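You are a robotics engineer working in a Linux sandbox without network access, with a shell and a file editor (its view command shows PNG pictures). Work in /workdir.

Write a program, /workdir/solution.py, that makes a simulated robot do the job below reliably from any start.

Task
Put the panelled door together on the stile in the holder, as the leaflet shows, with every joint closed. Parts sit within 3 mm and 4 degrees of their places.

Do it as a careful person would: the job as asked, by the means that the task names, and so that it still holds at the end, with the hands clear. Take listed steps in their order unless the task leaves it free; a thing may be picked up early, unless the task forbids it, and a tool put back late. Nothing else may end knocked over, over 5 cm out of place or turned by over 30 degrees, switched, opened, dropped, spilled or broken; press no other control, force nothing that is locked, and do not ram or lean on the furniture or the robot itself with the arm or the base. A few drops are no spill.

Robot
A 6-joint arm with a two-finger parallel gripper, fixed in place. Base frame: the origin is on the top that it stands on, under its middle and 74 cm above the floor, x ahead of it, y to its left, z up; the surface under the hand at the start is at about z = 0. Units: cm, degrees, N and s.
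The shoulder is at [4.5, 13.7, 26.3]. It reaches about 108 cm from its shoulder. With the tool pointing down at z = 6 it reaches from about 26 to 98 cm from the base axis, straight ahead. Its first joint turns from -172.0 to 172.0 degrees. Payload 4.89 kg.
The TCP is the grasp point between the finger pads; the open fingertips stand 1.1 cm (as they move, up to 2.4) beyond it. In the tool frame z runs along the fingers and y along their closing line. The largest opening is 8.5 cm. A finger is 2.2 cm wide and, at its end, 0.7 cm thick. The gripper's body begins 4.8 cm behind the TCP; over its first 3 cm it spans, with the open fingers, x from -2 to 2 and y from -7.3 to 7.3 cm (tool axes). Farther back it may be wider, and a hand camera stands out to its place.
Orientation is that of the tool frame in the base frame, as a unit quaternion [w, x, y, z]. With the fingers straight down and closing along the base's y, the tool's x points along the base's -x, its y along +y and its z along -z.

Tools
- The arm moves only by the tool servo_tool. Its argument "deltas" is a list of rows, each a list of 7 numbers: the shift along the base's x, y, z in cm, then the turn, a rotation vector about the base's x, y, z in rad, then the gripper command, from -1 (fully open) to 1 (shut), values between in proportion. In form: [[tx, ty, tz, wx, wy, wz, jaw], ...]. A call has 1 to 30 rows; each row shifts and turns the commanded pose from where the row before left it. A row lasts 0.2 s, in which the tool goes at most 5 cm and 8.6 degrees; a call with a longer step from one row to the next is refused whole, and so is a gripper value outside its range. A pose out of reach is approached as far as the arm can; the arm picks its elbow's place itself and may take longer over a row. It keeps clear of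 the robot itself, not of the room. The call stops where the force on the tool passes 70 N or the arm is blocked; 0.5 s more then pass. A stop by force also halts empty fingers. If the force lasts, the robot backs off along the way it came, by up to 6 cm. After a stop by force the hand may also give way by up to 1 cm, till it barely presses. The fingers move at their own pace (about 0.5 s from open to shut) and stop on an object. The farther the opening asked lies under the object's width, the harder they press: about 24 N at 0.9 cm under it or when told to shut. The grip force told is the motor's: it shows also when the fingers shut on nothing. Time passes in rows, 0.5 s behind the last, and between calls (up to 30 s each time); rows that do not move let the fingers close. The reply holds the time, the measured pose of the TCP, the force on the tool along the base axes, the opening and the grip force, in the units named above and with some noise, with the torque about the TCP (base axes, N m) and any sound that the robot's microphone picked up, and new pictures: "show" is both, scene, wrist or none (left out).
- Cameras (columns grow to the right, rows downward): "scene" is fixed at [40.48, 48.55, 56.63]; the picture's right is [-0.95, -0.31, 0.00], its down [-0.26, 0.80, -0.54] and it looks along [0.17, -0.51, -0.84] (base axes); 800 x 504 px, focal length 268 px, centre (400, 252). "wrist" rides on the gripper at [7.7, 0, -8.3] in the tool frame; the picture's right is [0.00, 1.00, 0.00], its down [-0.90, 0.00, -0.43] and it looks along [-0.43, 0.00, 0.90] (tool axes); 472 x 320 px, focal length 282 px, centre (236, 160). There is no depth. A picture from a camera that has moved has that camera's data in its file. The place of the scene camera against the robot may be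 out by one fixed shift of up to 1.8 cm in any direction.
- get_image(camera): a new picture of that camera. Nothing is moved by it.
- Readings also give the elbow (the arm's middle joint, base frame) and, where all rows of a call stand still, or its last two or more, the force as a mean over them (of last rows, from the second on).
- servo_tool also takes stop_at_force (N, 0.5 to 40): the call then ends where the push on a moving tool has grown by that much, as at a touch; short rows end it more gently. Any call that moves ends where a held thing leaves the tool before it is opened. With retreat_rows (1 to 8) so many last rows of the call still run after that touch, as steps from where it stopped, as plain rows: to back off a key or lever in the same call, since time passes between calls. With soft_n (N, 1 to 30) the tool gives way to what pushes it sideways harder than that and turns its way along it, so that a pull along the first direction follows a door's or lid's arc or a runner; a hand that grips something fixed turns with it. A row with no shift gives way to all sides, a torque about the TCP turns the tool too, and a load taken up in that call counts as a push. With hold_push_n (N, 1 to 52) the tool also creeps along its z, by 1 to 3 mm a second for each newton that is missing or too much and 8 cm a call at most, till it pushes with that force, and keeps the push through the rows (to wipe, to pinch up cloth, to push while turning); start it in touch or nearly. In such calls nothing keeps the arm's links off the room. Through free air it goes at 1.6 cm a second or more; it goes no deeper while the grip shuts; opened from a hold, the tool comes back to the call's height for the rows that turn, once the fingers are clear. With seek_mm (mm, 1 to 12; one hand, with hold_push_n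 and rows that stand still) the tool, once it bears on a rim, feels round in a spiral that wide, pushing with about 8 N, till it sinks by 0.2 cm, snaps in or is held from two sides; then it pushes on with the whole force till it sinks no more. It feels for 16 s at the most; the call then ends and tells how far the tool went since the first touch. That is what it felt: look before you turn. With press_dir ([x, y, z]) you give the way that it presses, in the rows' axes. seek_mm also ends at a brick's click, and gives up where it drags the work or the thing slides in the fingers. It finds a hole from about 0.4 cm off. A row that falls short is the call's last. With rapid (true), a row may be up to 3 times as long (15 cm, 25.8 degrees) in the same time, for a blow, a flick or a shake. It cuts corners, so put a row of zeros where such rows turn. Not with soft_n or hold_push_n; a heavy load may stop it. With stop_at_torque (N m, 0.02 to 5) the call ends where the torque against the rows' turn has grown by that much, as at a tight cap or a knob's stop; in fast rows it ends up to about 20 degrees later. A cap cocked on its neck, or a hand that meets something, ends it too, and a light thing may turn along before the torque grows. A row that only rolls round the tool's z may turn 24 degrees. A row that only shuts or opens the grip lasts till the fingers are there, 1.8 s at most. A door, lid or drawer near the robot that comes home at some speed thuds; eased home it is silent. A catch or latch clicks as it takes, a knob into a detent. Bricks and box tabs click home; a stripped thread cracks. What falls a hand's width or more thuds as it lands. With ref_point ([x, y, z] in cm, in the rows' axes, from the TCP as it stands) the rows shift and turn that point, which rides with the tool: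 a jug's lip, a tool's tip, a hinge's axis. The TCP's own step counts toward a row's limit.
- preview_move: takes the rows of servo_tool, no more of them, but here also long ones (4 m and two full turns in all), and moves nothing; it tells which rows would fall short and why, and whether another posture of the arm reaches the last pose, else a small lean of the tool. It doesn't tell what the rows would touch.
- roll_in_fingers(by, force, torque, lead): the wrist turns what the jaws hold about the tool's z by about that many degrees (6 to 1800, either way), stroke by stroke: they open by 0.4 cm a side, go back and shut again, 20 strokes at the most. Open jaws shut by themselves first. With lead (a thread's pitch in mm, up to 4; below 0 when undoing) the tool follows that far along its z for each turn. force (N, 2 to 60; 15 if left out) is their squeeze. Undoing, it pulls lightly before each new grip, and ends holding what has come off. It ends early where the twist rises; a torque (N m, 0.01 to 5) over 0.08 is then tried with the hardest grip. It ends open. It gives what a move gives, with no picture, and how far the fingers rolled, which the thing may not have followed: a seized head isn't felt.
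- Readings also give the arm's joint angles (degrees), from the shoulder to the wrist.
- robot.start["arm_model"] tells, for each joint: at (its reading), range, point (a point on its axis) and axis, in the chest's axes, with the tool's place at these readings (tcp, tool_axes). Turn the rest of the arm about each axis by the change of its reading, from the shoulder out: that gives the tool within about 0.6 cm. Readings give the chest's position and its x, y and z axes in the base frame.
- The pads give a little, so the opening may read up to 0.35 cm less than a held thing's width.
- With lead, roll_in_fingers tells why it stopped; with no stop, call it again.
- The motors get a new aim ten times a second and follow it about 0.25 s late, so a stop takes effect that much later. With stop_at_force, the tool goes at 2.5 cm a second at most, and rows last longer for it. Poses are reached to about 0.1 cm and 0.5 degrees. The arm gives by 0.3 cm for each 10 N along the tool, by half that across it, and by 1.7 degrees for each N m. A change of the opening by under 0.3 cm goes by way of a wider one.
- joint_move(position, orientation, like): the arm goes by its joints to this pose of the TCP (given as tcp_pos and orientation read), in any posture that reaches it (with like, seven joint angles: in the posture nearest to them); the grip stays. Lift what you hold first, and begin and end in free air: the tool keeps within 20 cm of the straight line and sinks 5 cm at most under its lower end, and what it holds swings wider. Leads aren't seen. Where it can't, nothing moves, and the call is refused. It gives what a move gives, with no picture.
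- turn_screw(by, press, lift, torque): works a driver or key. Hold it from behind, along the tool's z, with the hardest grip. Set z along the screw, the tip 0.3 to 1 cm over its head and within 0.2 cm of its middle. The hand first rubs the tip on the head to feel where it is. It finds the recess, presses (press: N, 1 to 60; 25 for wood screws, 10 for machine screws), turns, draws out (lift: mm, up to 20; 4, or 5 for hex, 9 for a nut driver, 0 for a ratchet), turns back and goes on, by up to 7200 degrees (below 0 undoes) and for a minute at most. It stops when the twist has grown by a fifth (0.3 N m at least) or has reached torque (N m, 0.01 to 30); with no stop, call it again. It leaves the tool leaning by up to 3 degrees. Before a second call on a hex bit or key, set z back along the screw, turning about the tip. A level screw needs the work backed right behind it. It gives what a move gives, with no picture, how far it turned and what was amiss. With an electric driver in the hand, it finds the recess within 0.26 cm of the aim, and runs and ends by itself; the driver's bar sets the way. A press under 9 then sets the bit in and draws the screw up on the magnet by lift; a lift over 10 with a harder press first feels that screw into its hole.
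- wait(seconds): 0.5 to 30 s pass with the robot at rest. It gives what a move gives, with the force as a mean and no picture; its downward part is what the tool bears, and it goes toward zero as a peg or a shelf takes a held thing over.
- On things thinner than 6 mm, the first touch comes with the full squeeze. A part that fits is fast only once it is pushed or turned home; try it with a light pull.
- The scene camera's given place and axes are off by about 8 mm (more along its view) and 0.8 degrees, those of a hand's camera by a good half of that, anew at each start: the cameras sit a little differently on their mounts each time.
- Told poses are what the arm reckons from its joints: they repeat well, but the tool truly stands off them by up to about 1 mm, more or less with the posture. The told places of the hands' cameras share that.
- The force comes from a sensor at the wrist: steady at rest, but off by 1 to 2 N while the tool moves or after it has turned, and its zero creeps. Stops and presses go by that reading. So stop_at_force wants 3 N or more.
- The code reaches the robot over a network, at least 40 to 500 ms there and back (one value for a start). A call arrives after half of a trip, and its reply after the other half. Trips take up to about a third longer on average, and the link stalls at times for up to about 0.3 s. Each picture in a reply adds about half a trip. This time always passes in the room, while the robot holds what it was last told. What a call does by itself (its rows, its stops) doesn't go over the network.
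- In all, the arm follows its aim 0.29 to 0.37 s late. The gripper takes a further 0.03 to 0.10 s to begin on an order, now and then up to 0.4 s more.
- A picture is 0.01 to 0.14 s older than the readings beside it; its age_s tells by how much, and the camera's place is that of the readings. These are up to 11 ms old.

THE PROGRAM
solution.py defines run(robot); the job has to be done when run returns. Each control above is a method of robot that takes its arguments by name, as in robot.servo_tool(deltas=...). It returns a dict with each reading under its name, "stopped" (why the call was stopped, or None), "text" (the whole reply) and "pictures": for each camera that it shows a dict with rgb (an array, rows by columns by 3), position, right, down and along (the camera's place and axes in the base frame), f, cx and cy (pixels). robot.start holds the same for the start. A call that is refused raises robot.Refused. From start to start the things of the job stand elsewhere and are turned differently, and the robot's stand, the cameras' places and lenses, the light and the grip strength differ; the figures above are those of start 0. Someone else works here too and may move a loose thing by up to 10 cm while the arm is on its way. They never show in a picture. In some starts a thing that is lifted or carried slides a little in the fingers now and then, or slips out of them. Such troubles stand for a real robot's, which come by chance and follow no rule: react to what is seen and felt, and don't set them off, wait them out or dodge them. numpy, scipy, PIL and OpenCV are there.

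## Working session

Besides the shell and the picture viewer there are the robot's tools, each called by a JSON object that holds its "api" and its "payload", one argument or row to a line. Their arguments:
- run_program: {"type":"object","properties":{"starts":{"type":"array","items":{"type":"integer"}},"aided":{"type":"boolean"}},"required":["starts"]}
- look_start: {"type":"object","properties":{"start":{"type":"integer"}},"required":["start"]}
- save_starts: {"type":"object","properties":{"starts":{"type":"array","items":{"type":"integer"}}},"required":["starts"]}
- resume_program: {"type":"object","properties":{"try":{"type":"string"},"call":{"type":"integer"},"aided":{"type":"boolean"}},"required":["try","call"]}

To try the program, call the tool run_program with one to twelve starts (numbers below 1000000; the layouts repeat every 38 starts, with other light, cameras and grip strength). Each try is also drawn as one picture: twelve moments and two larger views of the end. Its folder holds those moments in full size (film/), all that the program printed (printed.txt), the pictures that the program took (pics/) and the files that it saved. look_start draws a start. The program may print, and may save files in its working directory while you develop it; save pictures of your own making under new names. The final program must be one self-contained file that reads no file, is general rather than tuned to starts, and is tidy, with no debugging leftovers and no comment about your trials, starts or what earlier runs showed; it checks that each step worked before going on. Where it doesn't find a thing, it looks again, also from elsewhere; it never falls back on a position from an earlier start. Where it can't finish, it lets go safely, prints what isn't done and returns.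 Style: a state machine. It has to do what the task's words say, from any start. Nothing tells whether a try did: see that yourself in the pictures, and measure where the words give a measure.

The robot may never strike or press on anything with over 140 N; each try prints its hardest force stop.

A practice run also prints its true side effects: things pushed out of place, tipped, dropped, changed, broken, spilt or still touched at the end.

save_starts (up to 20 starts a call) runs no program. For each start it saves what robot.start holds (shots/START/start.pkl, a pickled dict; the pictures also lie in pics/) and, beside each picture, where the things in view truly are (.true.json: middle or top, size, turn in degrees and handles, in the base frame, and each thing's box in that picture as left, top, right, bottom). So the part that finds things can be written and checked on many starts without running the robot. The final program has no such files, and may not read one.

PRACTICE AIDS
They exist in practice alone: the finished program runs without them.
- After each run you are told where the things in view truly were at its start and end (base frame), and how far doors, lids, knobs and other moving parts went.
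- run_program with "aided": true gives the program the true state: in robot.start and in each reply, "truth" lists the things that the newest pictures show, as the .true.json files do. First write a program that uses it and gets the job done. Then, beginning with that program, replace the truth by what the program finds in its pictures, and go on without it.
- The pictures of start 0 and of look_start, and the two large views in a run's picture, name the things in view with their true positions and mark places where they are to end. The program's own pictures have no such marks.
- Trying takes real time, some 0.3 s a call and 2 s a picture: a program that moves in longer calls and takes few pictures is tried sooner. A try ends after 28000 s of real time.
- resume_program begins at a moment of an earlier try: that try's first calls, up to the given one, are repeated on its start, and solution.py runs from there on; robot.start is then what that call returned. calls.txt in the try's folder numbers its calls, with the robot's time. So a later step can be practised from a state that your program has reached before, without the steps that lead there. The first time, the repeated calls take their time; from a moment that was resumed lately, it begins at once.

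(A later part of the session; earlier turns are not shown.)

{"api": "run_program", "payload": {
  "starts": [131,132,133,134,135,136,137,138,139,140,141,142],
  "aided": true
}}

```text
start 131: the program ran to its end; ended at 1245 s after 623 calls; force stops 0; side effects: none; picture: runs/070_start131/film.png
truly, at the start (base frame, cm): door stile middle [15.6, 41.9, 1.0], turned -73.0 degrees; end rail middle [30.4, 72.0, 1.0], turned -96.0 degrees; end rail middle [19.5, 89.1, 1.0], turned -68.0 degrees; twin-grooved rail middle [24.0, 79.1, 1.0], turned -85.0 degrees; long walnut panel middle [34.5, 14.0, 8.6], turned -90.0 degrees; short walnut panel middle [25.5, 14.0, 8.6], turned -90.0 degrees; door stile middle [30.0, 47.0, 3.2], turned -90.0 degrees
truly, at the end (base frame, cm): door stile middle [30.0, 47.1, 19.2], turned -90.0 degrees; end rail middle [30.0, 31.6, 11.2], turned 90.0 degrees; end rail middle [30.1, 62.6, 11.2], turned -90.0 degrees; twin-grooved rail middle [30.0, 43.6, 11.2], turned -90.0 degrees; long walnut panel middle [30.1, 53.2, 11.2], turned -90.0 degrees; short walnut panel middle [30.0, 37.7, 11.2], turned -90.0 degrees; door stile middle [30.1, 47.1, 3.2], turned -90.0 degrees; leaflet middle [54.6, 75.9, 13.3], turned -89.0 degrees
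The door is together, and every joint was felt closed.

start 132: the program ran to its end; ended at 2148 s after 1097 calls; force stops 0; side effects: none; picture: runs/070_start132/film.png
truly, at the start (base frame, cm): door stile middle [34.2, 8.4, 1.0], turned -136.0 degrees; end rail middle [62.8, 24.5, 1.0], turned -143.0 degrees; end rail middle [77.5, 38.0, 1.0], turned -158.0 degrees; twin-grooved rail middle [63.1, 36.7, 1.0], turned -132.0 degrees; long walnut panel middle [27.2, -21.6, 8.6], turned -135.0 degrees; short walnut panel middle [20.9, -15.2, 8.6], turned -135.0 degrees; door stile middle [44.5, 9.6, 2.0], turned 43.0 degrees
truly, at the end (base frame, cm): door stile middle [47.6, 5.1, 20.4], turned -135.0 degrees; end rail middle [36.6, -5.9, 11.2], turned 45.0 degrees; end rail middle [58.4, 16.0, 11.2], turned -135.0 degrees; twin-grooved rail middle [45.0, 2.5, 11.2], turned 45.0 degrees; long walnut panel middle [51.7, 9.2, 11.2], turned -135.0 degrees; short walnut panel middle [40.8, -1.6, 11.2], turned 45.0 degrees; door stile middle [47.4, 5.0, 3.2], turned -135.0 degrees; leaflet middle [84.0, 11.6, 13.3], turned -138.0 degrees
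take: the fingers do not get round the rail
take: the rail slipped out of the fingers
join: the stile slipped out of the fingers
press: the closing stile is not in its place
the closing stile does not go home and is taken off again
practice time limit

start 133: the program ran to its end; ended at 1346 s after 678 calls; force stops 0; side effects: none; picture: runs/070_start133/film.png
truly, at the start (base frame, cm): door stile middle [16.5, 50.4, 1.0], turned -72.0 degrees; end rail middle [29.4, 74.7, 1.0], turned -89.0 degrees; end rail middle [27.0, 91.1, 1.0], turned -58.0 degrees; twin-grooved rail middle [29.0, 80.5, 1.0], turned -89.0 degrees; long walnut panel middle [34.5, 14.0, 8.6], turned -90.0 degrees; short walnut panel middle [25.5, 14.0, 8.6], turned -90.0 degrees; door stile middle [30.0, 47.0, 3.2], turned -90.0 degrees
truly, at the end (base frame, cm): door stile middle [30.1, 47.1, 19.2], turned -90.0 degrees; end rail middle [30.1, 31.6, 11.2], turned 90.0 degrees; end rail middle [30.1, 62.6, 11.2], turned -90.0 degrees; twin-grooved rail middle [30.1, 43.6, 11.2], turned 90.0 degrees; long walnut panel middle [30.0, 53.1, 11.2], turned -90.0 degrees; short walnut panel middle [30.0, 37.6, 11.2], turned -90.0 degrees; door stile middle [30.0, 47.1, 3.2], turned -90.0 degrees; leaflet middle [51.5, 75.0, 13.3], turned -82.0 degrees
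take: the fingers do not get round the rail
The door is together, and every joint was felt closed.

start 134: the program ran to its end; ended at 1503 s after 724 calls; force stops 0; side effects: none; picture: runs/070_start134/film.png
truly, at the start (base frame, cm): door stile middle [17.7, 40.0, 1.0], turned -93.0 degrees; end rail middle [32.0, 62.4, 1.0], turned -83.0 degrees; end rail middle [33.8, 81.9, 1.0], turned -119.0 degrees; twin-grooved rail middle [24.8, 71.1, 1.0], turned -91.0 degrees; long walnut panel middle [34.5, 4.0, 8.6], turned -90.0 degrees; short walnut panel middle [25.5, 4.0, 8.6], turned -90.0 degrees; door stile middle [44.1, 27.5, 2.0], turned -77.0 degrees
truly, at the end (base frame, cm): door stile middle [30.0, 37.0, 19.2], turned -90.0 degrees; end rail middle [30.0, 21.6, 11.2], turned 90.0 degrees; end rail middle [30.0, 52.6, 11.2], turned -90.0 degrees; twin-grooved rail middle [30.0, 33.6, 11.2], turned 90.0 degrees; long walnut panel middle [30.0, 43.1, 11.2], turned -90.0 degrees; short walnut panel middle [30.0, 27.7, 11.2], turned 90.0 degrees; door stile middle [30.0, 37.0, 3.2], turned -90.0 degrees; leaflet middle [54.0, 73.3, 13.3], turned -88.0 degrees
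take: the fingers do not get round the rail
The door is together, and every joint was felt closed.

start 135: the program ran to its end; ended at 1187 s after 628 calls; force stops 0; side effects: none; picture: runs/070_start135/film.png
truly, at the start (base frame, cm): door stile middle [18.8, 41.1, 1.0], turned -96.0 degrees; end rail middle [30.4, 63.6, 1.0], turned -81.0 degrees; end rail middle [22.5, 77.9, 1.0], turned -100.0 degrees; twin-grooved rail middle [29.0, 70.5, 1.0], turned -89.0 degrees; long walnut panel middle [34.5, 4.0, 8.6], turned -90.0 degrees; short walnut panel middle [25.5, 4.0, 8.6], turned -90.0 degrees; door stile middle [30.0, 37.0, 3.2], turned -90.0 degrees
truly, at the end (base frame, cm): door stile middle [30.1, 37.1, 19.2], turned -90.0 degrees; end rail middle [30.0, 21.6, 11.2], turned 90.0 degrees; end rail middle [30.1, 52.6, 11.2], turned -90.0 degrees; twin-grooved rail middle [30.1, 33.6, 11.2], turned 90.0 degrees; long walnut panel middle [30.1, 43.1, 11.2], turned -90.0 degrees; short walnut panel middle [30.1, 27.7, 11.2], turned 90.0 degrees; door stile middle [30.1, 37.1, 3.2], turned -90.0 degrees; leaflet middle [54.6, 61.1, 13.3], turned -94.0 degrees
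The door is together, and every joint was felt closed.

start 136: the program ran to its end; ended at 1401 s after 682 calls; force stops 0; side effects: none; picture: runs/070_start136/film.png
truly, at the start (base frame, cm): door stile middle [44.3, -16.6, 1.0], turned -170.0 degrees; end rail middle [71.6, -30.5, 1.0], turned 165.0 degrees; end rail middle [87.3, -19.9, 1.0], turned 175.0 degrees; twin-grooved rail middle [80.6, -26.5, 1.0], turned -178.0 degrees; long walnut panel middle [14.0, -34.5, 8.6], turned 180.0 degrees; short walnut panel middle [14.0, -25.5, 8.6], turned 180.0 degrees; door stile middle [34.8, -43.5, 2.0], turned -7.0 degrees; leaflet middle [78.2, -50.9, 13.3], turned 177.0 degrees
truly, at the end (base frame, cm): door stile middle [47.1, -30.1, 19.2], turned 180.0 degrees; end rail middle [31.6, -30.1, 11.2], turned 0.0 degrees; end rail middle [62.6, -30.1, 11.2], turned 180.0 degrees; twin-grooved rail middle [43.6, -30.1, 11.2], turned 180.0 degrees; long walnut panel middle [53.1, -30.1, 11.2], turned 180.0 degrees; short walnut panel middle [37.7, -30.1, 11.2], turned 180.0 degrees; door stile middle [47.1, -30.0, 3.2], turned -180.0 degrees; leaflet middle [78.2, -50.9, 13.3], turned 177.0 degrees
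choose: the rail is no longer where it was seen
The door is together, and every joint was felt closed.

start 137: the program ran to its end; ended at 1399 s after 654 calls; force stops 0; side effects: none; picture: runs/070_start137/film.png
truly, at the start (base frame, cm): door stile middle [42.8, -17.7, 1.0], turned -168.0 degrees; end rail middle [71.1, -25.7, 1.0], turned -164.0 degrees; end rail middle [92.0, -30.6, 1.0], turned 174.0 degrees; twin-grooved rail middle [79.1, -22.0, 1.0], turned 178.0 degrees; long walnut panel middle [14.0, -34.5, 8.6], turned -180.0 degrees; short walnut panel middle [14.0, -25.5, 8.6], turned -180.0 degrees; door stile middle [47.0, -30.0, 3.2], turned -180.0 degrees; leaflet middle [65.4, -51.5, 13.3], turned 171.0 degrees
truly, at the end (base frame, cm): door stile middle [47.1, -30.1, 19.2], turned -180.0 degrees; end rail middle [62.6, -30.1, 11.2], turned -180.0 degrees; end rail middle [31.6, -30.1, 11.2], turned 0.0 degrees; twin-grooved rail middle [43.6, -30.1, 11.2], turned 0.0 degrees; long walnut panel middle [53.1, -30.1, 11.2], turned -180.0 degrees; short walnut panel middle [37.7, -30.1, 11.2], turned 180.0 degrees; door stile middle [47.1, -30.0, 3.2], turned 180.0 degrees; leaflet middle [65.4, -51.5, 13.3], turned 171.0 degrees
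take: the fingers do not get round the rail
The door is together, and every joint was felt closed.

start 138: the program ran to its end; ended at 1628 s after 767 calls; force stops 0; side effects: none; picture: runs/070_start138/film.png
truly, at the start (base frame, cm): door stile middle [18.4, 40.0, 1.0], turned -73.0 degrees; end rail middle [28.3, 71.9, 1.0], turned -80.0 degrees; end rail middle [26.7, 92.1, 1.0], turned -66.0 degrees; twin-grooved rail middle [23.8, 81.2, 1.0], turned -92.0 degrees; long walnut panel middle [34.5, 14.0, 8.6], turned -90.0 degrees; short walnut panel middle [25.5, 14.0, 8.6], turned -90.0 degrees; door stile middle [39.5, 43.5, 2.0], turned 76.0 degrees
truly, at the end (base frame, cm): door stile middle [30.0, 47.0, 19.2], turned -90.0 degrees; end rail middle [30.0, 62.5, 11.2], turned -90.0 degrees; end rail middle [30.0, 31.5, 11.2], turned 90.0 degrees; twin-grooved rail middle [30.0, 43.5, 11.2], turned -90.0 degrees; long walnut panel middle [30.0, 53.1, 11.2], turned -90.0 degrees; short walnut panel middle [30.1, 37.6, 11.2], turned -90.0 degrees; door stile middle [30.0, 47.0, 3.2], turned -90.0 degrees; leaflet middle [49.0, 84.6, 13.3], turned -91.0 degrees
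join: the rail slipped out of the fingers
join: the rail slipped out of the fingers
The door is together, and every joint was felt closed.

start 139: the program ran to its end; ended at 1315 s after 723 calls; force stops 0; side effects: none; picture: runs/070_start139/film.png
truly, at the start (base frame, cm): door stile middle [38.9, 21.6, 1.0], turned -120.0 degrees; end rail middle [67.2, 28.1, 1.0], turned -134.0 degrees; end rail middle [80.7, 40.3, 1.0], turned -111.0 degrees; twin-grooved rail middle [70.4, 37.5, 1.0], turned -136.0 degrees; long walnut panel middle [27.2, -14.5, 8.6], turned -135.0 degrees; short walnut panel middle [20.9, -8.1, 8.6], turned -135.0 degrees; door stile middle [55.2, 8.3, 2.0], turned -144.0 degrees
truly, at the end (base frame, cm): door stile middle [47.5, 12.0, 19.2], turned -135.0 degrees; end rail middle [36.5, 1.1, 11.2], turned 45.0 degrees; end rail middle [58.4, 23.0, 11.2], turned -135.0 degrees; twin-grooved rail middle [45.0, 9.6, 11.2], turned 45.0 degrees; long walnut panel middle [51.8, 16.3, 11.2], turned -135.0 degrees; short walnut panel middle [40.8, 5.4, 11.2], turned 45.0 degrees; door stile middle [47.4, 12.0, 3.2], turned -135.0 degrees; leaflet middle [83.8, 12.1, 13.3], turned -138.0 degrees
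take: the fingers did not close on the rail
The door is together, and every joint was felt closed.

start 140: the program ran to its end; ended at 1183 s after 613 calls; force stops 0; side effects: none; picture: runs/070_start140/film.png
truly, at the start (base frame, cm): door stile middle [34.9, 15.6, 1.0], turned -124.0 degrees; end rail middle [63.6, 33.3, 1.0], turned -128.0 degrees; end rail middle [69.4, 46.2, 1.0], turned -132.0 degrees; twin-grooved rail middle [69.3, 37.0, 1.0], turned -136.0 degrees; long walnut panel middle [27.2, -14.5, 8.6], turned -135.0 degrees; short walnut panel middle [20.9, -8.1, 8.6], turned -135.0 degrees; door stile middle [47.4, 12.0, 3.2], turned -135.0 degrees
truly, at the end (base frame, cm): door stile middle [47.5, 12.0, 19.2], turned -135.0 degrees; end rail middle [36.5, 1.1, 11.2], turned 45.0 degrees; end rail middle [58.4, 23.0, 11.2], turned -135.0 degrees; twin-grooved rail middle [45.0, 9.6, 11.2], turned 45.0 degrees; long walnut panel middle [51.7, 16.3, 11.2], turned -135.0 degrees; short walnut panel middle [40.8, 5.4, 11.2], turned 45.0 degrees; door stile middle [47.4, 12.0, 3.2], turned -135.0 degrees; leaflet middle [84.3, 19.4, 13.3], turned -133.0 degrees
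The door is together, and every joint was felt closed.

start 141: the program ran to its end; ended at 1812 s after 763 calls; force stops 0; side effects: none; picture: runs/070_start141/film.png
truly, at the start (base frame, cm): door stile middle [17.3, 47.6, 1.0], turned -73.0 degrees; end rail middle [18.6, 72.3, 1.0], turned -86.0 degrees; end rail middle [24.9, 88.9, 1.0], turned -105.0 degrees; twin-grooved rail middle [25.9, 79.8, 1.0], turned -83.0 degrees; long walnut panel middle [34.5, 14.0, 8.6], turned -90.0 degrees; short walnut panel middle [25.5, 14.0, 8.6], turned -90.0 degrees; door stile middle [30.0, 47.0, 3.2], turned -90.0 degrees
truly, at the end (base frame, cm): door stile middle [30.0, 47.1, 19.2], turned -90.0 degrees; end rail middle [30.0, 62.6, 11.2], turned -90.0 degrees; end rail middle [30.0, 31.6, 11.2], turned 90.0 degrees; twin-grooved rail middle [30.0, 43.6, 11.2], turned -90.0 degrees; long walnut panel middle [30.0, 53.1, 11.2], turned -90.0 degrees; short walnut panel middle [29.9, 37.7, 11.2], turned -90.0 degrees; door stile middle [30.0, 47.1, 3.2], turned -90.0 degrees; leaflet middle [53.1, 82.9, 13.3], turned -84.0 degrees
join: the rail slipped out of the fingers
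join: the stile slipped out of the fingers
The door is together, and every joint was felt closed.

start 142: the program ran to its end; ended at 1368 s after 695 calls; force stops 0; side effects: none; picture: runs/070_start142/film.png
truly, at the start (base frame, cm): door stile middle [13.4, 40.4, 1.0], turned -99.0 degrees; end rail middle [28.4, 72.5, 1.0], turned -101.0 degrees; end rail middle [18.6, 89.1, 1.0], turned -77.0 degrees; twin-grooved rail middle [21.9, 80.0, 1.0], turned -91.0 degrees; long walnut panel middle [29.5, 14.0, 8.6], turned -90.0 degrees; short walnut panel middle [20.5, 14.0, 8.6], turned -90.0 degrees; door stile middle [32.9, 48.4, 2.0], turned 95.0 degrees
truly, at the end (base frame, cm): door stile middle [25.1, 47.1, 19.2], turned -90.0 degrees; end rail middle [25.1, 62.6, 11.2], turned -90.0 degrees; twin-grooved rail middle [25.1, 43.6, 11.2], turned -90.0 degrees; long walnut panel middle [25.1, 53.1, 11.2], turned -90.0 degrees; short walnut panel middle [25.0, 37.6, 11.2], turned -90.0 degrees; door stile middle [25.1, 47.1, 3.2], turned -90.0 degrees
The door is together, and every joint was felt closed.
```

```bash
cd /workdir && cat dev/s.sh dev/d.sh dev/tr.sh; grep -n "==\|Trouble\|trouble" runs/070_start132/debug.txt | tail -40 | cut -c1-170; grep -h "hangs\|levelled" runs/070_*/debug.txt | cut -c1-160
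```

```text
#!/bin/bash
# short summary
for d in /workdir/runs/$1_start*; do echo "--- $(basename $d) $(grep -o 'g=[0-9.]*/[1-9][0-9]\.[0-9]' $d/trace.txt | head -1)"; grep -E 'TROUBLE|EVENT|== (take|relay|tip|scoop|rescue)|felt in|\] press|g probe' $d/debug.txt | sed -E 's/ off .*true/ t/; s/(== take [a-z ]*[a-z]) .*/\1/; s/end rail by the/e/; s/^\[[0-9]+\] +(felt|press|g probe)/\1/; s/felt in ([0-9]+) .*/f\1/; s/press [-0-9.]+ ([-0-9.]+) .*/p\1/; s/g probe ([-0-9.]+) .*/w/; s/== take //' | tr '\n' ' ' | cut -c1-${2:-900}; echo; done
#!/bin/bash
# d.sh run from to [regex-out]
awk -F'[][]' -v a=$2 -v b=$3 '$2>=a && $2<=b' /workdir/runs/$1/debug.txt | grep -vE "${4:-agree|\]   g 0|leaning .* 0\.[0-5]|\] panel|\] groove}" | cut -c1-${5:-150}
#!/bin/bash
# tr.sh run from to
awk -v a=$2 -v b=$3 '$1>=a && $1<=b' /workdir/runs/$1/trace.txt | sed -E 's/ t=[0-9.]+ servo//; s/true-mine\(tool\)//; s/stopped in //; s/: the held thing left the tool/ LEFT/; s/ \[\] / /' | cut -c1-${4:-190}
331:[603] == take closing stile 8.52 1.0 1.0 [-0.79,-0.62,-0.0]
334:[614] == join closing stile
337:[615] == recover closing stile
338:[617] == survey closing stile
340:[626] == choose closing stile
341:[626] == press end rail by the long panel
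343:[633] == accept end rail by the long panel
344:[633] == choose end rail by the long panel
345:[633] == press end rail by the short panel
347:[639] == accept end rail by the short panel
348:[639] == choose end rail by the short panel
349:[639] == press middle rail
351:[645] == accept middle rail
352:[645] == choose middle rail
360:[652] == take closing stile 10.02 1.0 1.0 [-0.79,-0.62,-0.0]
363:[663] == join closing stile
447:[754] == press closing stile
450:[761] == recover closing stile
451:[763] == survey closing stile
483:[787] == choose closing stile
484:[787] == feel_for_part closing stile
486:[794] == press closing stile
514:[888] == take_off closing stile
515:[888] == rearrange closing stile
517:[907] == survey closing stile
519:[922] == choose closing stile
520:[922] == press end rail by the long panel
522:[929] == accept end rail by the long panel
523:[929] == choose end rail by the long panel
524:[929] == press end rail by the short panel
526:[935] == accept end rail by the short panel
527:[935] == choose end rail by the short panel
528:[935] == press middle rail
530:[941] == accept middle rail
531:[941] == choose middle rail
535:[946] == rearrange closing stile
538:[965] == survey closing stile
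540:[975] == choose closing stile
545:[979] == take closing stile 4.97 1.0 1.0 [0.5,0.87,0.0]
548:[990] == join closing stile
[264] hangs [0.01,-0.01] 0.0
[267] levelled 0 off [-0.01,-0.04,15.35] [0,0.16,-0.08] true [0.2,0,15.48] 0
[390] hangs [-0.02,0.03] -0.0
[393] levelled 0 off [-0.02,0.03,15.39] [0.31,0.07,-0.04] true [0.1,0.07,15.58] 0
[406] hangs [-0.01,-0.04] 0.0
[409] levelled 0 off [0.04,-0.01,15.34] [0.19,-0.17,-0.01] true [-0.07,0.06,15.37] 0
[529] hangs [0.65,0.66] -0.0
[532] levelled 0 off [-0.01,-0.08,15.38] [-0.34,-0.06,-0.01] true [0.01,-0.08,15.37] 0
[317] hangs [-0.01,-0.04] 0.0
[320] levelled 0 off [0,0.08,15.37] [0.08,0.08,-0.1] true [-0.06,0.1,15.44] 0
[444] hangs [0,-0.02] 0.0
[447] levelled 0 off [0,-0.02,15.4] [0.18,0.16,0.04] true [-0.16,0.03,15.44] 0
[369] hangs [0,-0.01] 0.0
[372] levelled 0 off [0.03,0.04,15.4] [0.32,0,0.2] true [-0.06,-0.06,15.45] 0
[499] hangs [-0.01,-0.04] 0.0
[502] levelled 0 off [0.02,0,15.38] [0.02,0,-0.12] true [0.14,-0.07,15.35] 0
[269] hangs [0,0.02] -0.0
[272] levelled 0 off [-0.01,-0.01,15.36] [0.08,-0.16,-0.1] true [-0.01,-0.08,15.41] 0
[399] hangs [-0.03,-0.01] -0.0
[402] levelled 0 off [0.06,-0.04,15.39] [-0.27,-0.33,0.11] true [-0.01,-0.05,15.41] 0
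[327] hangs [-0.03,0.06] -0.0
[330] levelled 0 off [-0.02,0.1,15.37] [0,-0.34,0.23] true [0.12,0.1,15.32] 0
[453] hangs [-0.01,0.05] -0.0
[456] levelled 0 off [0.03,-0.03,15.44] [-0.03,-0.11,0.0] true [0.22,-0.06,15.42] 0
[293] hangs [-0.07,0.08] -0.0
[296] levelled 0 off [-0.03,-0.04,15.36] [0.11,0.23,0.3] true [0,-0.01,15.43] 0
[423] hangs [0.27,0.34] -0.0
[426] levelled 0 off [0.04,0.06,15.38] [-0.02,0,-0.16] true [0.1,0.1,15.53] 1
[392] hangs [-0.01,-0.02] 0.0
[395] levelled 0 off [0.07,0.04,15.41] [0,-0.08,0.22] true [0.03,0,15.4] 0
[530] hangs [0.01,0.01] 0.0
[533] levelled 0 off [-0.02,0.02,15.43] [-0.16,0.09,-0.34] true [-0.07,-0.08,15.5] 0
[338] hangs [-0.02,-0.06] 0.0
[341] levelled 0 off [0,-0.01,15.43] [-0.01,0.07,0.17] true [0.2,-0.02,15.57] 0
[473] hangs [-0.03,-0.03] -0.0
[476] levelled 0 off [0.02,-0.08,15.38] [0.31,-0.22,0.1] true [-0.21,-0.08,15.47] 0
[271] hangs [-0.03,-0.07] 0.0
[274] levelled 0 off [0.05,-0.06,15.4] [-0.2,-0.02,-0.03] true [0.02,-0.07,15.44] 0
[400] hangs [0.06,-0.01] 0.0
[403] levelled 0 off [-0.03,-0.01,15.4] [-0.02,-0.03,-0.11] true [0.1,-0.06,15.54] 0
[314] hangs [-0.09,-0.05] -0.0
[317] levelled 0 off [-0.06,-0.02,15.38] [0,0,0.03] true [-0.13,-0.09,15.44] 0
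[435] hangs [0.61,0.66] -0.0
[438] levelled 0 off [0.05,0.07,15.47] [0.02,-0.16,0.19] true [-0.03,0,15.64] 1
[317] hangs [0.01,-0.03] 0.0
[320] levelled 0 off [-0.05,-0.03,15.46] [-0.32,0.24,0.14] true [-0.1,-0.03,15.53] 0
[454] hangs [0.07,-0.04] 0.0
[457] levelled 0 off [0,0.02,15.4] [-0.04,-0.08,-0.02] true [0,0.09,15.53] 0
```

View /workdir/runs/070_start132/film.png

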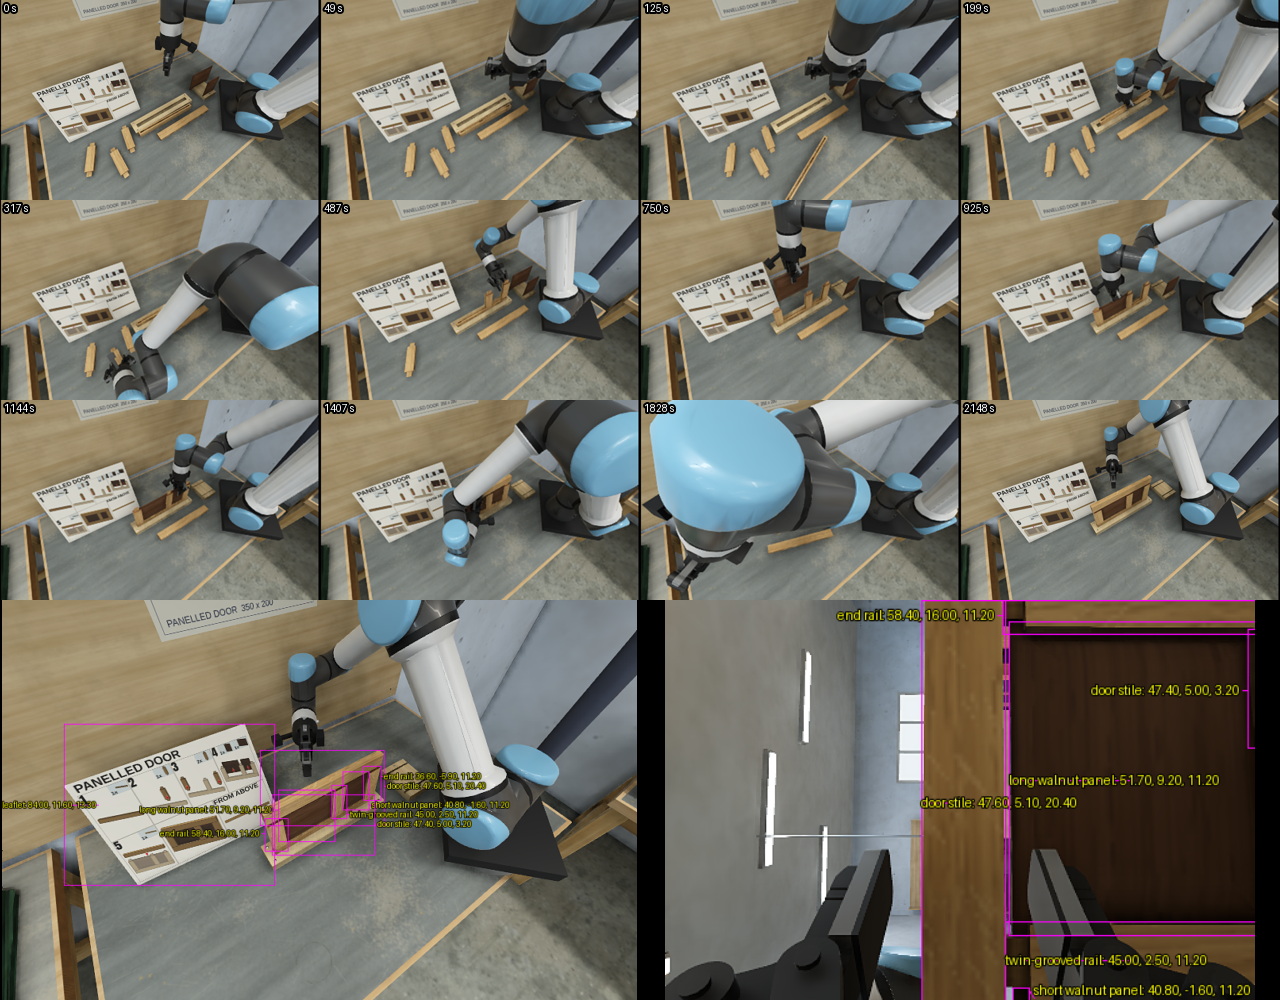

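```bash
cd /workdir && dev/d.sh 070_start132 652 890 'agree|\]   g 0|leaning .* 0\.[0-5]|\] panel|\] groove' 170 | head -130
```

```text
[652] look at stile 1.0 [0.08,0.02,0,0,0,-0.38]
[652] == take closing stile 10.02 1.0 1.0 [-0.79,-0.62,-0.0]
[654] look at stile 1.0 [0.06,0.04,0,0,0,-0.05]
[661] gripped 4.0
[663] == join closing stile
[667] hover 0 off [-2.19,0.74,3.57] [0.28,-4.73,0.08] true [-2.35,0.56,3.62] 175
[679] crept 0 off [-2.19,0.74,2.55] [0.28,-4.73,0.08] true [-2.35,0.56,2.52] 175
[688] felt in 0 off [-2.14,0.76,2.61] [0.19,-4.26,0.0] true [-2.35,0.56,2.62] 176
[693]   g 1 4 0.2 -3.6 [-2.2,0.71,2.21] [0.21,-4.03,0.0]
[694] crept 4 off [-2.21,0.73,2.31] [0.18,-4.38,0.08] true [-2.35,0.56,2.32] 176
[719]   g 1 23 0.3 -1.1 [0.34,0.74,2.41] [0.23,-4.55,-0.0]
[720] crept 23 off [0.32,0.74,2.41] [0.23,-4.55,-0.0] true [0.2,0.55,2.42] 175
[726]   g 1 5 1.1 1.0 [0.3,0.8,2.25] [0.03,-3.1,-0.16]
[739] felt in 1 off [0.38,0.88,2.01] [-0.13,-1.2,0.33] true [0.2,0.7,2.02] 179
[751] felt in 0 off [0.45,0.93,1.69] [-0.39,1.06,0.49] true [0.27,0.63,1.82] 177
[754] == press closing stile
[760] press 3.5 -1.05 0.0
[761] TROUBLE the closing stile is not in its place
[761] == recover closing stile
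[763] == survey closing stile
[787] leaning stile 5 0.73 [48.01,7.97,1.03] [0.06,1.0,-0.02] 3
[787] leaning stile 5 0.74 [44.57,4.29,1.2] [-0.02,0.85,0.53] 3
[787] parts
[787] == choose closing stile
[787] == feel_for_part closing stile
[793] press 0 1.64 0.0
[794] == press closing stile
[799] press 3.5 1.7 0.0
[808]   g probe 0.0 0.0
[810]   g probe 0.06 -0.32
[812]   g probe -0.06 0.0
[814]   g probe 0.12 0.0
[816]   g probe -0.12 -0.33
[818]   g probe 0.18 0.0
[820]   g probe -0.18 -0.04
[822]   g probe 0.24 -0.33
[824]   g probe -0.24 -0.05
[826]   g probe 0.03 -0.33
[830] seat 1 off [-4.27,-0.04,-0.33] [83.38,-40.66,40.47] true [1.19,-0.01,1.62] 178
[838] press 3.5 1.71 0.0
[844] press -15.5 1.2 0.0
[850] press 3.5 1.67 0.0
[859]   g probe 0.0 -0.01
[861]   g probe 0.06 -0.04
[863]   g probe -0.06 -0.03
[865]   g probe 0.12 -0.03
[867]   g probe -0.12 -0.03
[869]   g probe 0.18 -0.04
[871]   g probe -0.18 -0.02
[873]   g probe 0.24 -0.05
[875]   g probe -0.24 -0.07
[877]   g probe 0.03 -0.05
[879] seat 0 off [-3.96,-0.06,-0.02] [82.91,-41.83,41.92] true [1.12,-0.08,1.62] 178
[887] press 3.5 1.73 0.0
[888] == take_off closing stile
[888] == rearrange closing stile
```

```bash
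cd /workdir && cat src/j_join.py
```

```text
# ---------------------------------------------------------------------------------------------
# Making the joints, by touch
# ---------------------------------------------------------------------------------------------

TENON = 2.0
SLOT_DEPTH = HOLDER_TOP + 2 - SEAT
ON_TENONS = 12 + GROOVE_DEPTH + TENON  # how far above its place a panel would stand on the rails
SLIDE = 2.0  # room left for a part that has slid in the fingers
CREEP, BACK_OFF = 0.12, 4


class Joiner:
    """Brings the held part into its place, the goal."""

    def __init__(self, hand, goal, posture=1):
        self.hand, self.arm, self.goal, self.posture = hand, hand.arm, goal, posture
        self.along, self.through = hand.bench.holder[:3, :2].T

    @property
    def height(self):
        return self.arm.tool[2, 3]

    @property
    def beyond(self):
        """The direction through the door in which the fingers point."""
        return np.copysign(1, np.dot(self.hand.tool_for(self.goal)[:3, 2], self.through)) * self.through

    @property
    def outward(self):
        """The direction along the door that leads from its middle to the goal."""
        return np.copysign(1, np.dot(self.goal[:3, 3] - self.hand.bench.holder[:3, 3], self.along)) * self.along

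    def hover(self, frame):
        self.hand.go(self.hand.tool_for(shifted(frame, UP)), self.posture)
        self.hand.settle(self.hand.tool_for(frame))
        debug_join(self, "hover", 0)

    def gauge(self, axis, torque, force):
        """A function that gives the upward force and the torque about an axis, as shares of these limits."""
        return lambda: np.array([self.arm.force[2] / force, np.dot(self.arm.torque, axis) / torque])

    def small_steps(self, *ends):
        """Tool poses from here through the ends, between which no point of the part moves far."""
        way, points = [self.arm.aim], self.hand.held.shape.at(self.hand.hold)[0].spheres()[:, :3]
        for start, end in zip([self.arm.aim, *ends], ends):
            count = 1 + int(np.linalg.norm(apply(end, points) - apply(start, points), axis=1).max() / CREEP)
            way += [stepped(start, step_between(start, end) * (n + 1) / count) for n in range(count)]
        return way

    def advance(self, way, gauge):
        """Goes through tool poses till the load jumps. Returns the index of that pose, or 0 if the way was free."""
        loads = []
        for index, step in enumerate(way):
            self.hand.slide(step, rest=3)
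            loads.append(gauge())
            force, torque = loads[-1] - np.mean(loads[-6:-2] or loads[:1], axis=0)
            debug_gauge(self, index, force, torque)
            if force > 1 or abs(torque) > 1:
                return index
        return 0

    def creep(self, shift, gauge):
        """Shifts the part till it bears on something, and goes one step back. Returns whether it met something."""
        way = self.small_steps(shifted(self.arm.aim, shift))
        index = self.advance(way, gauge)
        self.hand.slide(way[index - 1])
        debug_join(self, "crept", index)
        return index > 0

    def feel_in(self, ends, offsets, gauge):
        """Moves the part on; wherever it bears on something, it backs off and tries the offsets in turn."""
        way, tried = self.small_steps(*ends), 0
        while tried < len(offsets):
            steps = [offsets[tried] @ step for step in way]
            index = self.advance(steps, gauge)
            if not index:
                debug_join(self, "felt in", tried)
                return
            got_further = tried > 0 and index > BACK_OFF + 2
            back = max(index - BACK_OFF, 0) if got_further or not tried else 0
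            self.hand.slide(steps[back], rest=1)
            way, tried = (steps[back:], 1) if got_further else (way[back:], tried + 1)
        raise Trouble(f"the {self.hand.held.shape.name} does not find its way in")

    def rub(self, stride, count, dither):
        """Moves on stride by stride under a light push, to and fro against sticking. Returns how far the part dropped."""
        base, top = self.arm.aim, self.height
        for _ in range(count + 3):
            before, caught = self.height, top - self.height > 0.15
            self.arm.aim = base = shifted(base, (self.height - base[2, 3]) * UP)
            rows = [shifted(base, (not caught) * stride * n / 8 + dither * np.sin(n * np.pi / 4)) for n in range(1, 9)]
            self.hand.check(self.arm.send(rows, hold_push_n=4, press_dir=[0, 0, -1]))
            base = rows[-1]
            if caught and before - self.height < 0.05:
                break
        debug_join(self, "rub", _)
        self.arm.relax()
        return top - self.height

    def seat(self):
        """Pushes the part down as far as it goes, giving way to the joint wherever it binds."""
        for _ in range(6):
            before = self.height
            self.hand.touch(-4 * UP, 9, pace=0.2)
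            self.arm.relax()
            if before - self.height < 0.05:
                break
        debug_join(self, "seat", _)

    def first_stile(self):
        """One end goes in first, wiped across the slot till it drops; the rest follows like a scissor blade."""
        hand, foot = self.hand, self.goal[:3, 3] + 17.5 * self.along - 2 * UP
        tilted = shifted(turned(self.goal, self.through, 4.5, foot), 0.6 * self.through - SLIDE * self.along)
        self.hover(shifted(tilted, (SLOT_DEPTH + SLIDE) * UP))
        if not self.creep(-(SLIDE + 1) * UP, self.gauge(self.through, 7, 1.8)):
            raise Trouble("the stile does not meet the holder")
        start, rim = shifted(self.arm.aim, -0.6 * self.through), hand.carried[2, 3]
        turns = [self.arm.aim] + [shifted(start, 0.35 * (-1) ** n * (n < 6) * self.through - 0.12 * n * UP) for n in range(7)]
        hand.check(self.arm.send([row for a, b in zip(turns, turns[1:]) for row in between(a, b, 0.1)]))
        hand.shift(-0.5 * UP, pace=CREEP)
        debug_join(self, "wiped", 0)
        if not hand.touch(2 * SLIDE * self.along, 8, pace=0.1):
            raise Trouble("the stile's end does not drop into the holder")
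        debug_join(self, "wall", 0)
        hand.slide(turned(shifted(self.arm.aim, 0.08 * self.along), self.through, -4.5, foot + 0.6 * UP), pace=0.06)
        debug_join(self, "level", 0)
        self.seat()
        debug("sunk", rim - hand.carried[2, 3])
        if rim - hand.carried[2, 3] < SLOT_DEPTH + 0.4:
            raise Trouble("the stile does not sink into the holder")
        hand.release()

    def rail(self):
        """The tenon is set on a lip of the stile, rubbed across it into the groove, and along that into the mortise."""
        hand, beyond, inward = self.hand, self.beyond, -self.outward
        self.hover(shifted(self.goal, (TENON + 1.5) * UP + 0.6 * inward + 0.55 * beyond))
        above = self.arm.aim
        for tried in range(3):
            if hand.touch(-2.1 * UP, 3) and self.height > above[2, 3] - 1.85:
                break
            hand.slide(shifted(above, -0.6 * tried * beyond))
            hand.shift(-0.6 * beyond)
        lip = self.height
        if not 0.4 < self.rub(-0.08 * beyond, 20, 0.25 * inward) < 1.3:
            raise Trouble("the rail does not find the groove")
        self.rub(-0.15 * inward, 7, 0.1 * inward)
        self.seat()
        if lip - self.height < TENON - 0.6:
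            raise Trouble("the rail does not find the mortise")
        hand.release()

    def feel_hold(self, width, slope, gauge):
        """A panel may have slid and turned in the fingers. How it hangs is felt by lowering each corner onto a tenon."""
        hand, lows = self.hand, []
        for aside in (2.5, -5):
            hand.shift(aside * self.outward, pace=1.0)
            met = self.creep(-(hand.carried[2, 3] - self.goal[2, 3] - ON_TENONS + 1.2) * UP, gauge)
            lows.append(hand.carried[2, 3] - self.goal[2, 3] - ON_TENONS)
            if not met or np.ptp(lows) > 1.2:
                raise Trouble(f"the {hand.held.shape.name} does not meet the rails")
            hand.shift(1.5 * UP)
        tilt = np.degrees((lows[0] - lows[1]) / (width - 2.4)) * (np.ptp(lows) > 0.2)
        hanging = turned(hand.carried, slope, tilt, self.arm.tool[:3, 3])
        hand.hold = inverse(self.arm.tool) @ shifted(hanging, (hand.carried[2, 3] - np.mean(lows) - hanging[2, 3]) * UP)
        debug("hangs", np.array(lows), tilt)

    def panel(self):
        """The panel passes between the rails' upper tenons and finds their grooves, one corner after the other."""
        hand, arm, outward = self.hand, self.arm, self.outward
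        width, slope = 2 * hand.held.shape.boxes[0].half[0], np.cross(UP, outward)
        gauge = self.gauge(slope, 25, 1.6)
        self.hover(shifted(self.goal, (ON_TENONS + SLIDE + 1) * UP))
        self.feel_hold(width, slope, gauge)
        hand.settle(hand.tool_for(shifted(self.goal, (ON_TENONS + 0.6) * UP)))
        debug_join(self, "levelled", 0)
        self.feel_in([shifted(arm.aim, -1.1 * UP)], [pose(place=x * outward) for x in to_and_fro(0.25, 5)], gauge)
        inner_corner = self.goal[:3, 3] - width / 2 * outward + 7.5 * UP
        tilted = shifted(turned(arm.aim, slope, np.degrees(0.75 / width), inner_corner), 0.15 * outward)
        straight = shifted(arm.aim, -(TENON + 0.75) * UP)
        offsets = [pose(place=y * self.through) for y in to_and_fro(0.13, 4)]
        offsets += [turned(np.eye(4), UP, np.degrees(y / width), self.goal[:3, 3]) for y in to_and_fro(0.15, 5)]
        offsets += [pose(place=y * self.through - 0.25 * outward) for y in to_and_fro(0.13, 2)]
        self.feel_in([tilted, shifted(tilted, -(TENON + 0.1) * UP)], offsets, gauge)
        hand.slide(straight, pace=0.1)
        self.seat()
        if hand.carried[2, 3] > self.goal[2, 3] + 3:
            raise Trouble(f"the {hand.held.shape.name} does not slide down its grooves")
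        hand.release(7)

    def closing_stile(self):
        """The groove is hung on the tenons one after the other, as deep as the finger under the stile allows."""
        hand, arm, beyond = self.hand, self.arm, self.beyond
        outward, slope = self.goal[:3, 0], np.cross(UP, self.goal[:3, 0])
        first, middle = apply(self.goal, [(END_MORTISE, 0, 0), (MIDDLE_MORTISE, 0, 0)])
        tilted = turned(shifted(self.goal, TENON * UP + SLIDE * outward), slope, 4.4, first)
        self.hover(shifted(tilted, 0.6 * UP - 0.75 * beyond))
        on_first = self.gauge(unit(np.cross(UP, first - arm.sensor)), 20, 4)
        if not self.creep(-1.1 * UP, on_first):
            hand.shift(0.5 * UP)
        hand.shift(0.25 * UP)
        self.feel_in([shifted(arm.aim, -0.65 * UP)], [pose(place=0.14 * n * beyond) for n in range(13)], on_first)
        on_floor = self.creep(-0.9 * UP, on_first)
        hand.shift(0.15 * UP)
        if not (on_floor and self.creep(-(2 * SLIDE + 0.5) * outward, self.gauge(UP, 18, 4))):
            raise Trouble("the first tenon is not in the stile's groove")
        twists = [turned(np.eye(4), UP, twist, first) for twist in to_and_fro(0.6, 4)]
        self.feel_in([turned(arm.aim, slope, -2.4, first)], twists, self.gauge(level(first - arm.sensor), 14, 4))
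        hand.shift(0.1 * UP)
        twists = [turned(np.eye(4), UP, twist, (first + middle) / 2) for twist in to_and_fro(0.35, 6)]
        self.feel_in([turned(arm.aim, slope, -2, first)], twists, self.gauge(arm.tool[:3, 2], 14, 8))
        hand.held = None
        arm.set_gap(hand.held_gap + 0.5)
        hand.shift(0.2 * UP, rest=4)
        hand.shift(-3.5 * beyond, pace=0.15)
        arm.line(arm.aim @ pose(place=-3 * UP))

    def press(self, shape, x, start=4, force=15):
        """Presses on the top of the set part with shut fingertips. Returns how far it stands above its place there."""
        hand, arm = self.hand, self.arm
        top = apply(self.goal, x * EX) + max(part.half[2] for part in shape.boxes) * UP
        leans, sides = np.array(list(itertools.product(to_and_fro(15, 3), (1, -1)))).T
        tools = np.array([pressing(top + start * UP, UP, side * self.along, lean, 0) for lean, side in zip(leans, sides)])
        arm.open_to(0)
        joints, room = hand.planner().rate_strokes(tools, [(2 - start) * UP])
        cost = np.where(room < 0, np.inf, np.abs(leans) / 4 + travel(arm.joints, joints) / 60 + strain(joints))
        if np.isinf(cost.min()):
            raise Trouble(f"the top of the {shape.name} is out of reach")
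        above = tools[cost.argmin()]
        hand.go(above, np.sign(joints[cost.argmin(), 4]))
        hand.settle(above)
        hand.touch(-(start + 1.5) * UP, force, pace=0.2)
        excess = self.height - above[2, 3] + start
        debug("press", x, excess, leans[cost.argmin()])
        hand.slide(above)
        return excess

    def slant(self, shape, start, end):
        """By how many degrees the top of the set part rises from one point along it to another."""
        low, high = (self.press(shape, x, force=3) for x in (start, end))
        return np.degrees((high - low) / (end - start))

    def work_home(self, excess, slant, aside, depth, axis):
        """After a press that left the part standing high, aslant or aside: grips it from there, sets it right,
        and feels to and fro for the spot where it drops into its joints."""
        hand, arm, way = self.hand, self.arm, self.goal[:3, :3] @ axis
        above = arm.aim
        arm.open_to(4.5)
        hand.shift((excess - depth - 4) * UP, pace=0.3, stop_at_force=6)
        arm.open_to(2.2)
        arm.open_to(0)
        lifted, resting = shifted(arm.aim, 0.3 * UP - aside * way), self.height
        lifted = turned(lifted, np.cross(UP, self.goal[:3, 0]), slant, lifted[:3, 3])
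        hand.shift(0.3 * UP)
        hand.slide(lifted, pace=0.05)
        debug_pose(self, "levelled")
        for shift in to_and_fro(0.06, 4) + [0.03]:
            eased_off = shifted(lifted, shift * way)
            wiggle = [shifted(eased_off, 0.2 * np.sin(n * np.pi / 3) * np.cross(UP, way)) for n in range(13)]
            hand.check(arm.send([shifted(arm.aim, (lifted[2, 3] - arm.aim[2, 3]) * UP)] * 3 + wiggle))
            hand.touch(-0.9 * UP, 4)
            debug("  g probe", shift, resting - self.height)
            debug_pose(self, "probed")
            if resting - self.height > 0.3:
                break
        self.seat()
        arm.open_to(3.2)
        hand.slide(above, pace=1.0)
```

```bash
cd /workdir && dev/tr.sh 070_start132 745 762 230; dev/d.sh 070_start132 603 626 'agree|\]   g 0' 170; dev/d.sh 070_start132 739 754 'agree' 170; dev/d.sh 070_start132 979 1100 'agree|\]   g 0' 170
```

```text
745 4 p=[48.1,10.02,21.13] F=[1.0,-2.7,10.9] M=[-0.45,0.12,-0.23] g=4.0/32.4  =[-0.03,-0.09,0.22] y-132.0 t180 z[19.1,23.3]
746 4 p=[48.15,10.05,21.02] F=[0.6,-2.2,12.0] M=[-0.7,0.15,-0.18] g=4.0/32.9  =[-0.09,-0.07,0.24] y-132.0 t179 z[18.8,23.5]
747 4 p=[48.15,10.04,21.02] F=[0.6,-2.6,11.9] M=[-0.7,0.14,-0.19] g=4.0/32.5  =[-0.09,-0.07,0.23] y-132.0 t179 z[18.7,23.5]
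748 4 p=[48.14,10.05,20.95] F=[0.9,-2.6,12.6] M=[-0.72,0.15,-0.21] g=4.0/33.0  =[-0.1,-0.1,0.24] y-132.0 t178 z[18.5,23.6]
749 4 p=[48.12,10.06,20.85] F=[0.5,-2.3,13.6] M=[-0.7,0.17,-0.17] g=4.03/32.2  =[-0.12,-0.1,0.25] y-131.0 t177 z[18.2,23.9]
750 4 p=[48.11,10.08,20.8] F=[1.2,-1.7,12.2] M=[-0.72,0.18,-0.18] g=4.03/32.8  =[-0.06,-0.12,0.28] y-131.0 t177 z[18.1,24.0]
751 4 p=[48.15,10.04,20.79] F=[1.4,-1.3,13.6] M=[-0.77,0.21,-0.26] g=4.03/32.6  =[-0.13,-0.12,0.34] y-132.0 t177 z[18.0,24.0]
752 5 p=[48.17,10.06,20.64] F=[1.0,-2.0,-1.1] M=[0.07,-0.18,-0.26] g=4.59/1.5  
753 24 p=[45.8,12.42,20.59] F=[1.1,-2.5,-0.5] M=[0.13,-0.2,-0.28] g=4.59/0.9  
754 2 p=[46.06,15.43,20.69] F=[0.3,-2.7,-0.7] M=[0.12,-0.2,-0.16] g=4.59/1.3  
755 4 p=[46.07,15.45,20.7] F=[0.9,-2.5,0.8] M=[0.1,-0.21,-0.24] g=2.0/32.6  
756 28 p=[45.13,2.39,27.62] F=[-4.0,-4.3,-0.6] M=[0.91,-0.98,0.04] g=2.0/32.8  
757 2 p=[45.08,2.51,27.66] F=[-4.2,-4.4,-0.6] M=[0.81,-0.97,0.02] g=2.0/32.8  
758 2 p=[45.1,2.42,27.54] F=[-4.2,-4.7,-1.0] M=[0.85,-0.91,0.05] g=2.0/32.6  
759 2 p=[45.04,2.53,27.58] F=[-4.2,-5.2,-1.6] M=[0.95,-0.97,0.04] g=2.0/33.1  
760 28 [15] p=[45.16,2.46,22.55] F=[-0.4,-0.3,13.9] M=[0.18,-0.07,-0.07] g=2.0/32.6  
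761 4 p=[45.04,2.5,27.43] F=[0.4,-0.2,-1.7] M=[-0.03,0.11,-0.02] g=2.0/33.1  
762 4 p=[45.08,2.48,27.41] F=[1.0,0.1,0.4] M=[-0.01,0.15,-0.02] g=3.03/0.1  
[603] look at stile 1.0 [0.13,0.01,0,0,0,-0.46]
[603] == take closing stile 8.52 1.0 1.0 [-0.79,-0.62,-0.0]
[605] look at stile 1.0 [0.02,0.05,0,0,0,-0.05]
[612] gripped 4.0
[614] == join closing stile
[615] EVENT ['heard: thud', 'stopped in row 14: the held thing left the tool']
[615] TROUBLE the stile slipped out of the fingers
[615] == recover closing stile
[617] == survey closing stile
[626] parts ('stile', [34.2, 8.5, 1.0])
[626] == choose closing stile
[626] == press end rail by the long panel
[739]   g 0 11 0.2 0.3 [0.38,0.88,2.01] [-0.13,-1.2,0.33]
[739] felt in 1 off [0.38,0.88,2.01] [-0.13,-1.2,0.33] true [0.2,0.7,2.02] 179
[741]   g 0 0 0.0 0.0 [0.44,0.89,2.03] [-0.07,-1.14,0.41]
[742]   g 0 1 0.1 0.5 [0.39,0.88,1.97] [-0.33,-0.73,0.82]
[743]   g 0 2 0.4 0.5 [0.42,0.87,1.95] [-0.09,-0.51,0.66]
[744]   g 0 3 0.5 0.3 [0.43,0.94,1.94] [-0.15,-0.56,0.74]
[745]   g 0 4 0.5 0.5 [0.42,0.93,1.93] [-0.14,-0.34,0.9]
[746]   g 0 5 0.5 0.4 [0.47,0.92,1.85] [-0.17,0.07,0.82]
[747]   g 0 6 0.3 0.3 [0.46,0.91,1.85] [-0.17,0.07,0.82]
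[748]   g 0 7 0.2 0.1 [0.46,0.93,1.82] [-0.37,0.54,0.82]
[749]   g 0 8 0.3 -0.1 [0.46,0.95,1.72] [-0.37,0.54,0.82]
[750]   g 0 9 0.0 -0.3 [0.45,0.99,1.69] [-0.34,1.0,0.49]
[751]   g 0 10 0.1 -0.4 [0.45,0.93,1.69] [-0.39,1.06,0.49]
[751] felt in 0 off [0.45,0.93,1.69] [-0.39,1.06,0.49] true [0.27,0.63,1.82] 177
[754] == press closing stile
[979] look at stile 1.0 [0,0.04,0,0,0,-0.43]
[979] == take closing stile 4.97 1.0 1.0 [0.5,0.87,0.0]
[981] look at stile 1.0 [0.03,-0.03,0,0,0,-0.02]
[988] gripped 4.0
[990] == join closing stile
[995] hover 0 off [-2.1,-0.77,3.69] [-0.16,-4.07,-0.14] true [-2.06,-0.72,3.72] 176
[1003]   g 1 7 0.4 -1.0 [-2.13,-0.78,2.93] [-0.09,-3.71,-0.14]
[1004] crept 7 off [-2.13,-0.8,3.0] [-0.24,-3.9,-0.06] true [-2.14,-0.79,3.02] 176
[1010]   g 1 4 0.6 -1.6 [-2.2,-0.73,2.91] [-0.05,-3.53,-0.15]
[1015]   g 1 3 0.5 -1.1 [-2.22,-0.63,2.95] [-0.09,-3.71,-0.14]
[1020]   g 1 3 0.3 -1.1 [-2.12,-0.49,2.93] [-0.09,-3.71,-0.14]
[1025]   g 1 3 0.4 -1.3 [-2.15,-0.36,2.93] [-0.15,-3.66,-0.15]
[1030]   g 1 3 0.5 -1.2 [-2.19,-0.24,2.94] [-0.15,-3.66,-0.15]
[1038] felt in 5 off [-2.15,-0.03,2.54] [-0.16,-4.07,-0.14] true [-2.13,-0.08,2.52] 176
[1044]   g 1 5 0.5 -1.6 [-2.11,-0.07,2.1] [-0.05,-3.53,-0.15]
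[1045] crept 5 off [-2.14,-0.05,2.14] [-0.19,-3.84,-0.14] true [-2.13,-0.08,2.12] 176
[1068]   g 1 21 0.0 1.5 [0.19,-0.03,2.29] [-0.24,-3.9,-0.06]
[1069] crept 21 off [0.11,-0.13,2.27] [-0.12,-3.89,-0.15] true [0.13,-0.08,2.32] 176
[1082] felt in 0 off [0.25,-0.09,1.65] [-0.15,-1.93,-0.06] true [0.27,-0.08,1.62] 178
[1094] felt in 0 off [0.26,-0.08,1.36] [0.08,-0.16,0.01] true [0.27,-0.08,1.42] 180
```

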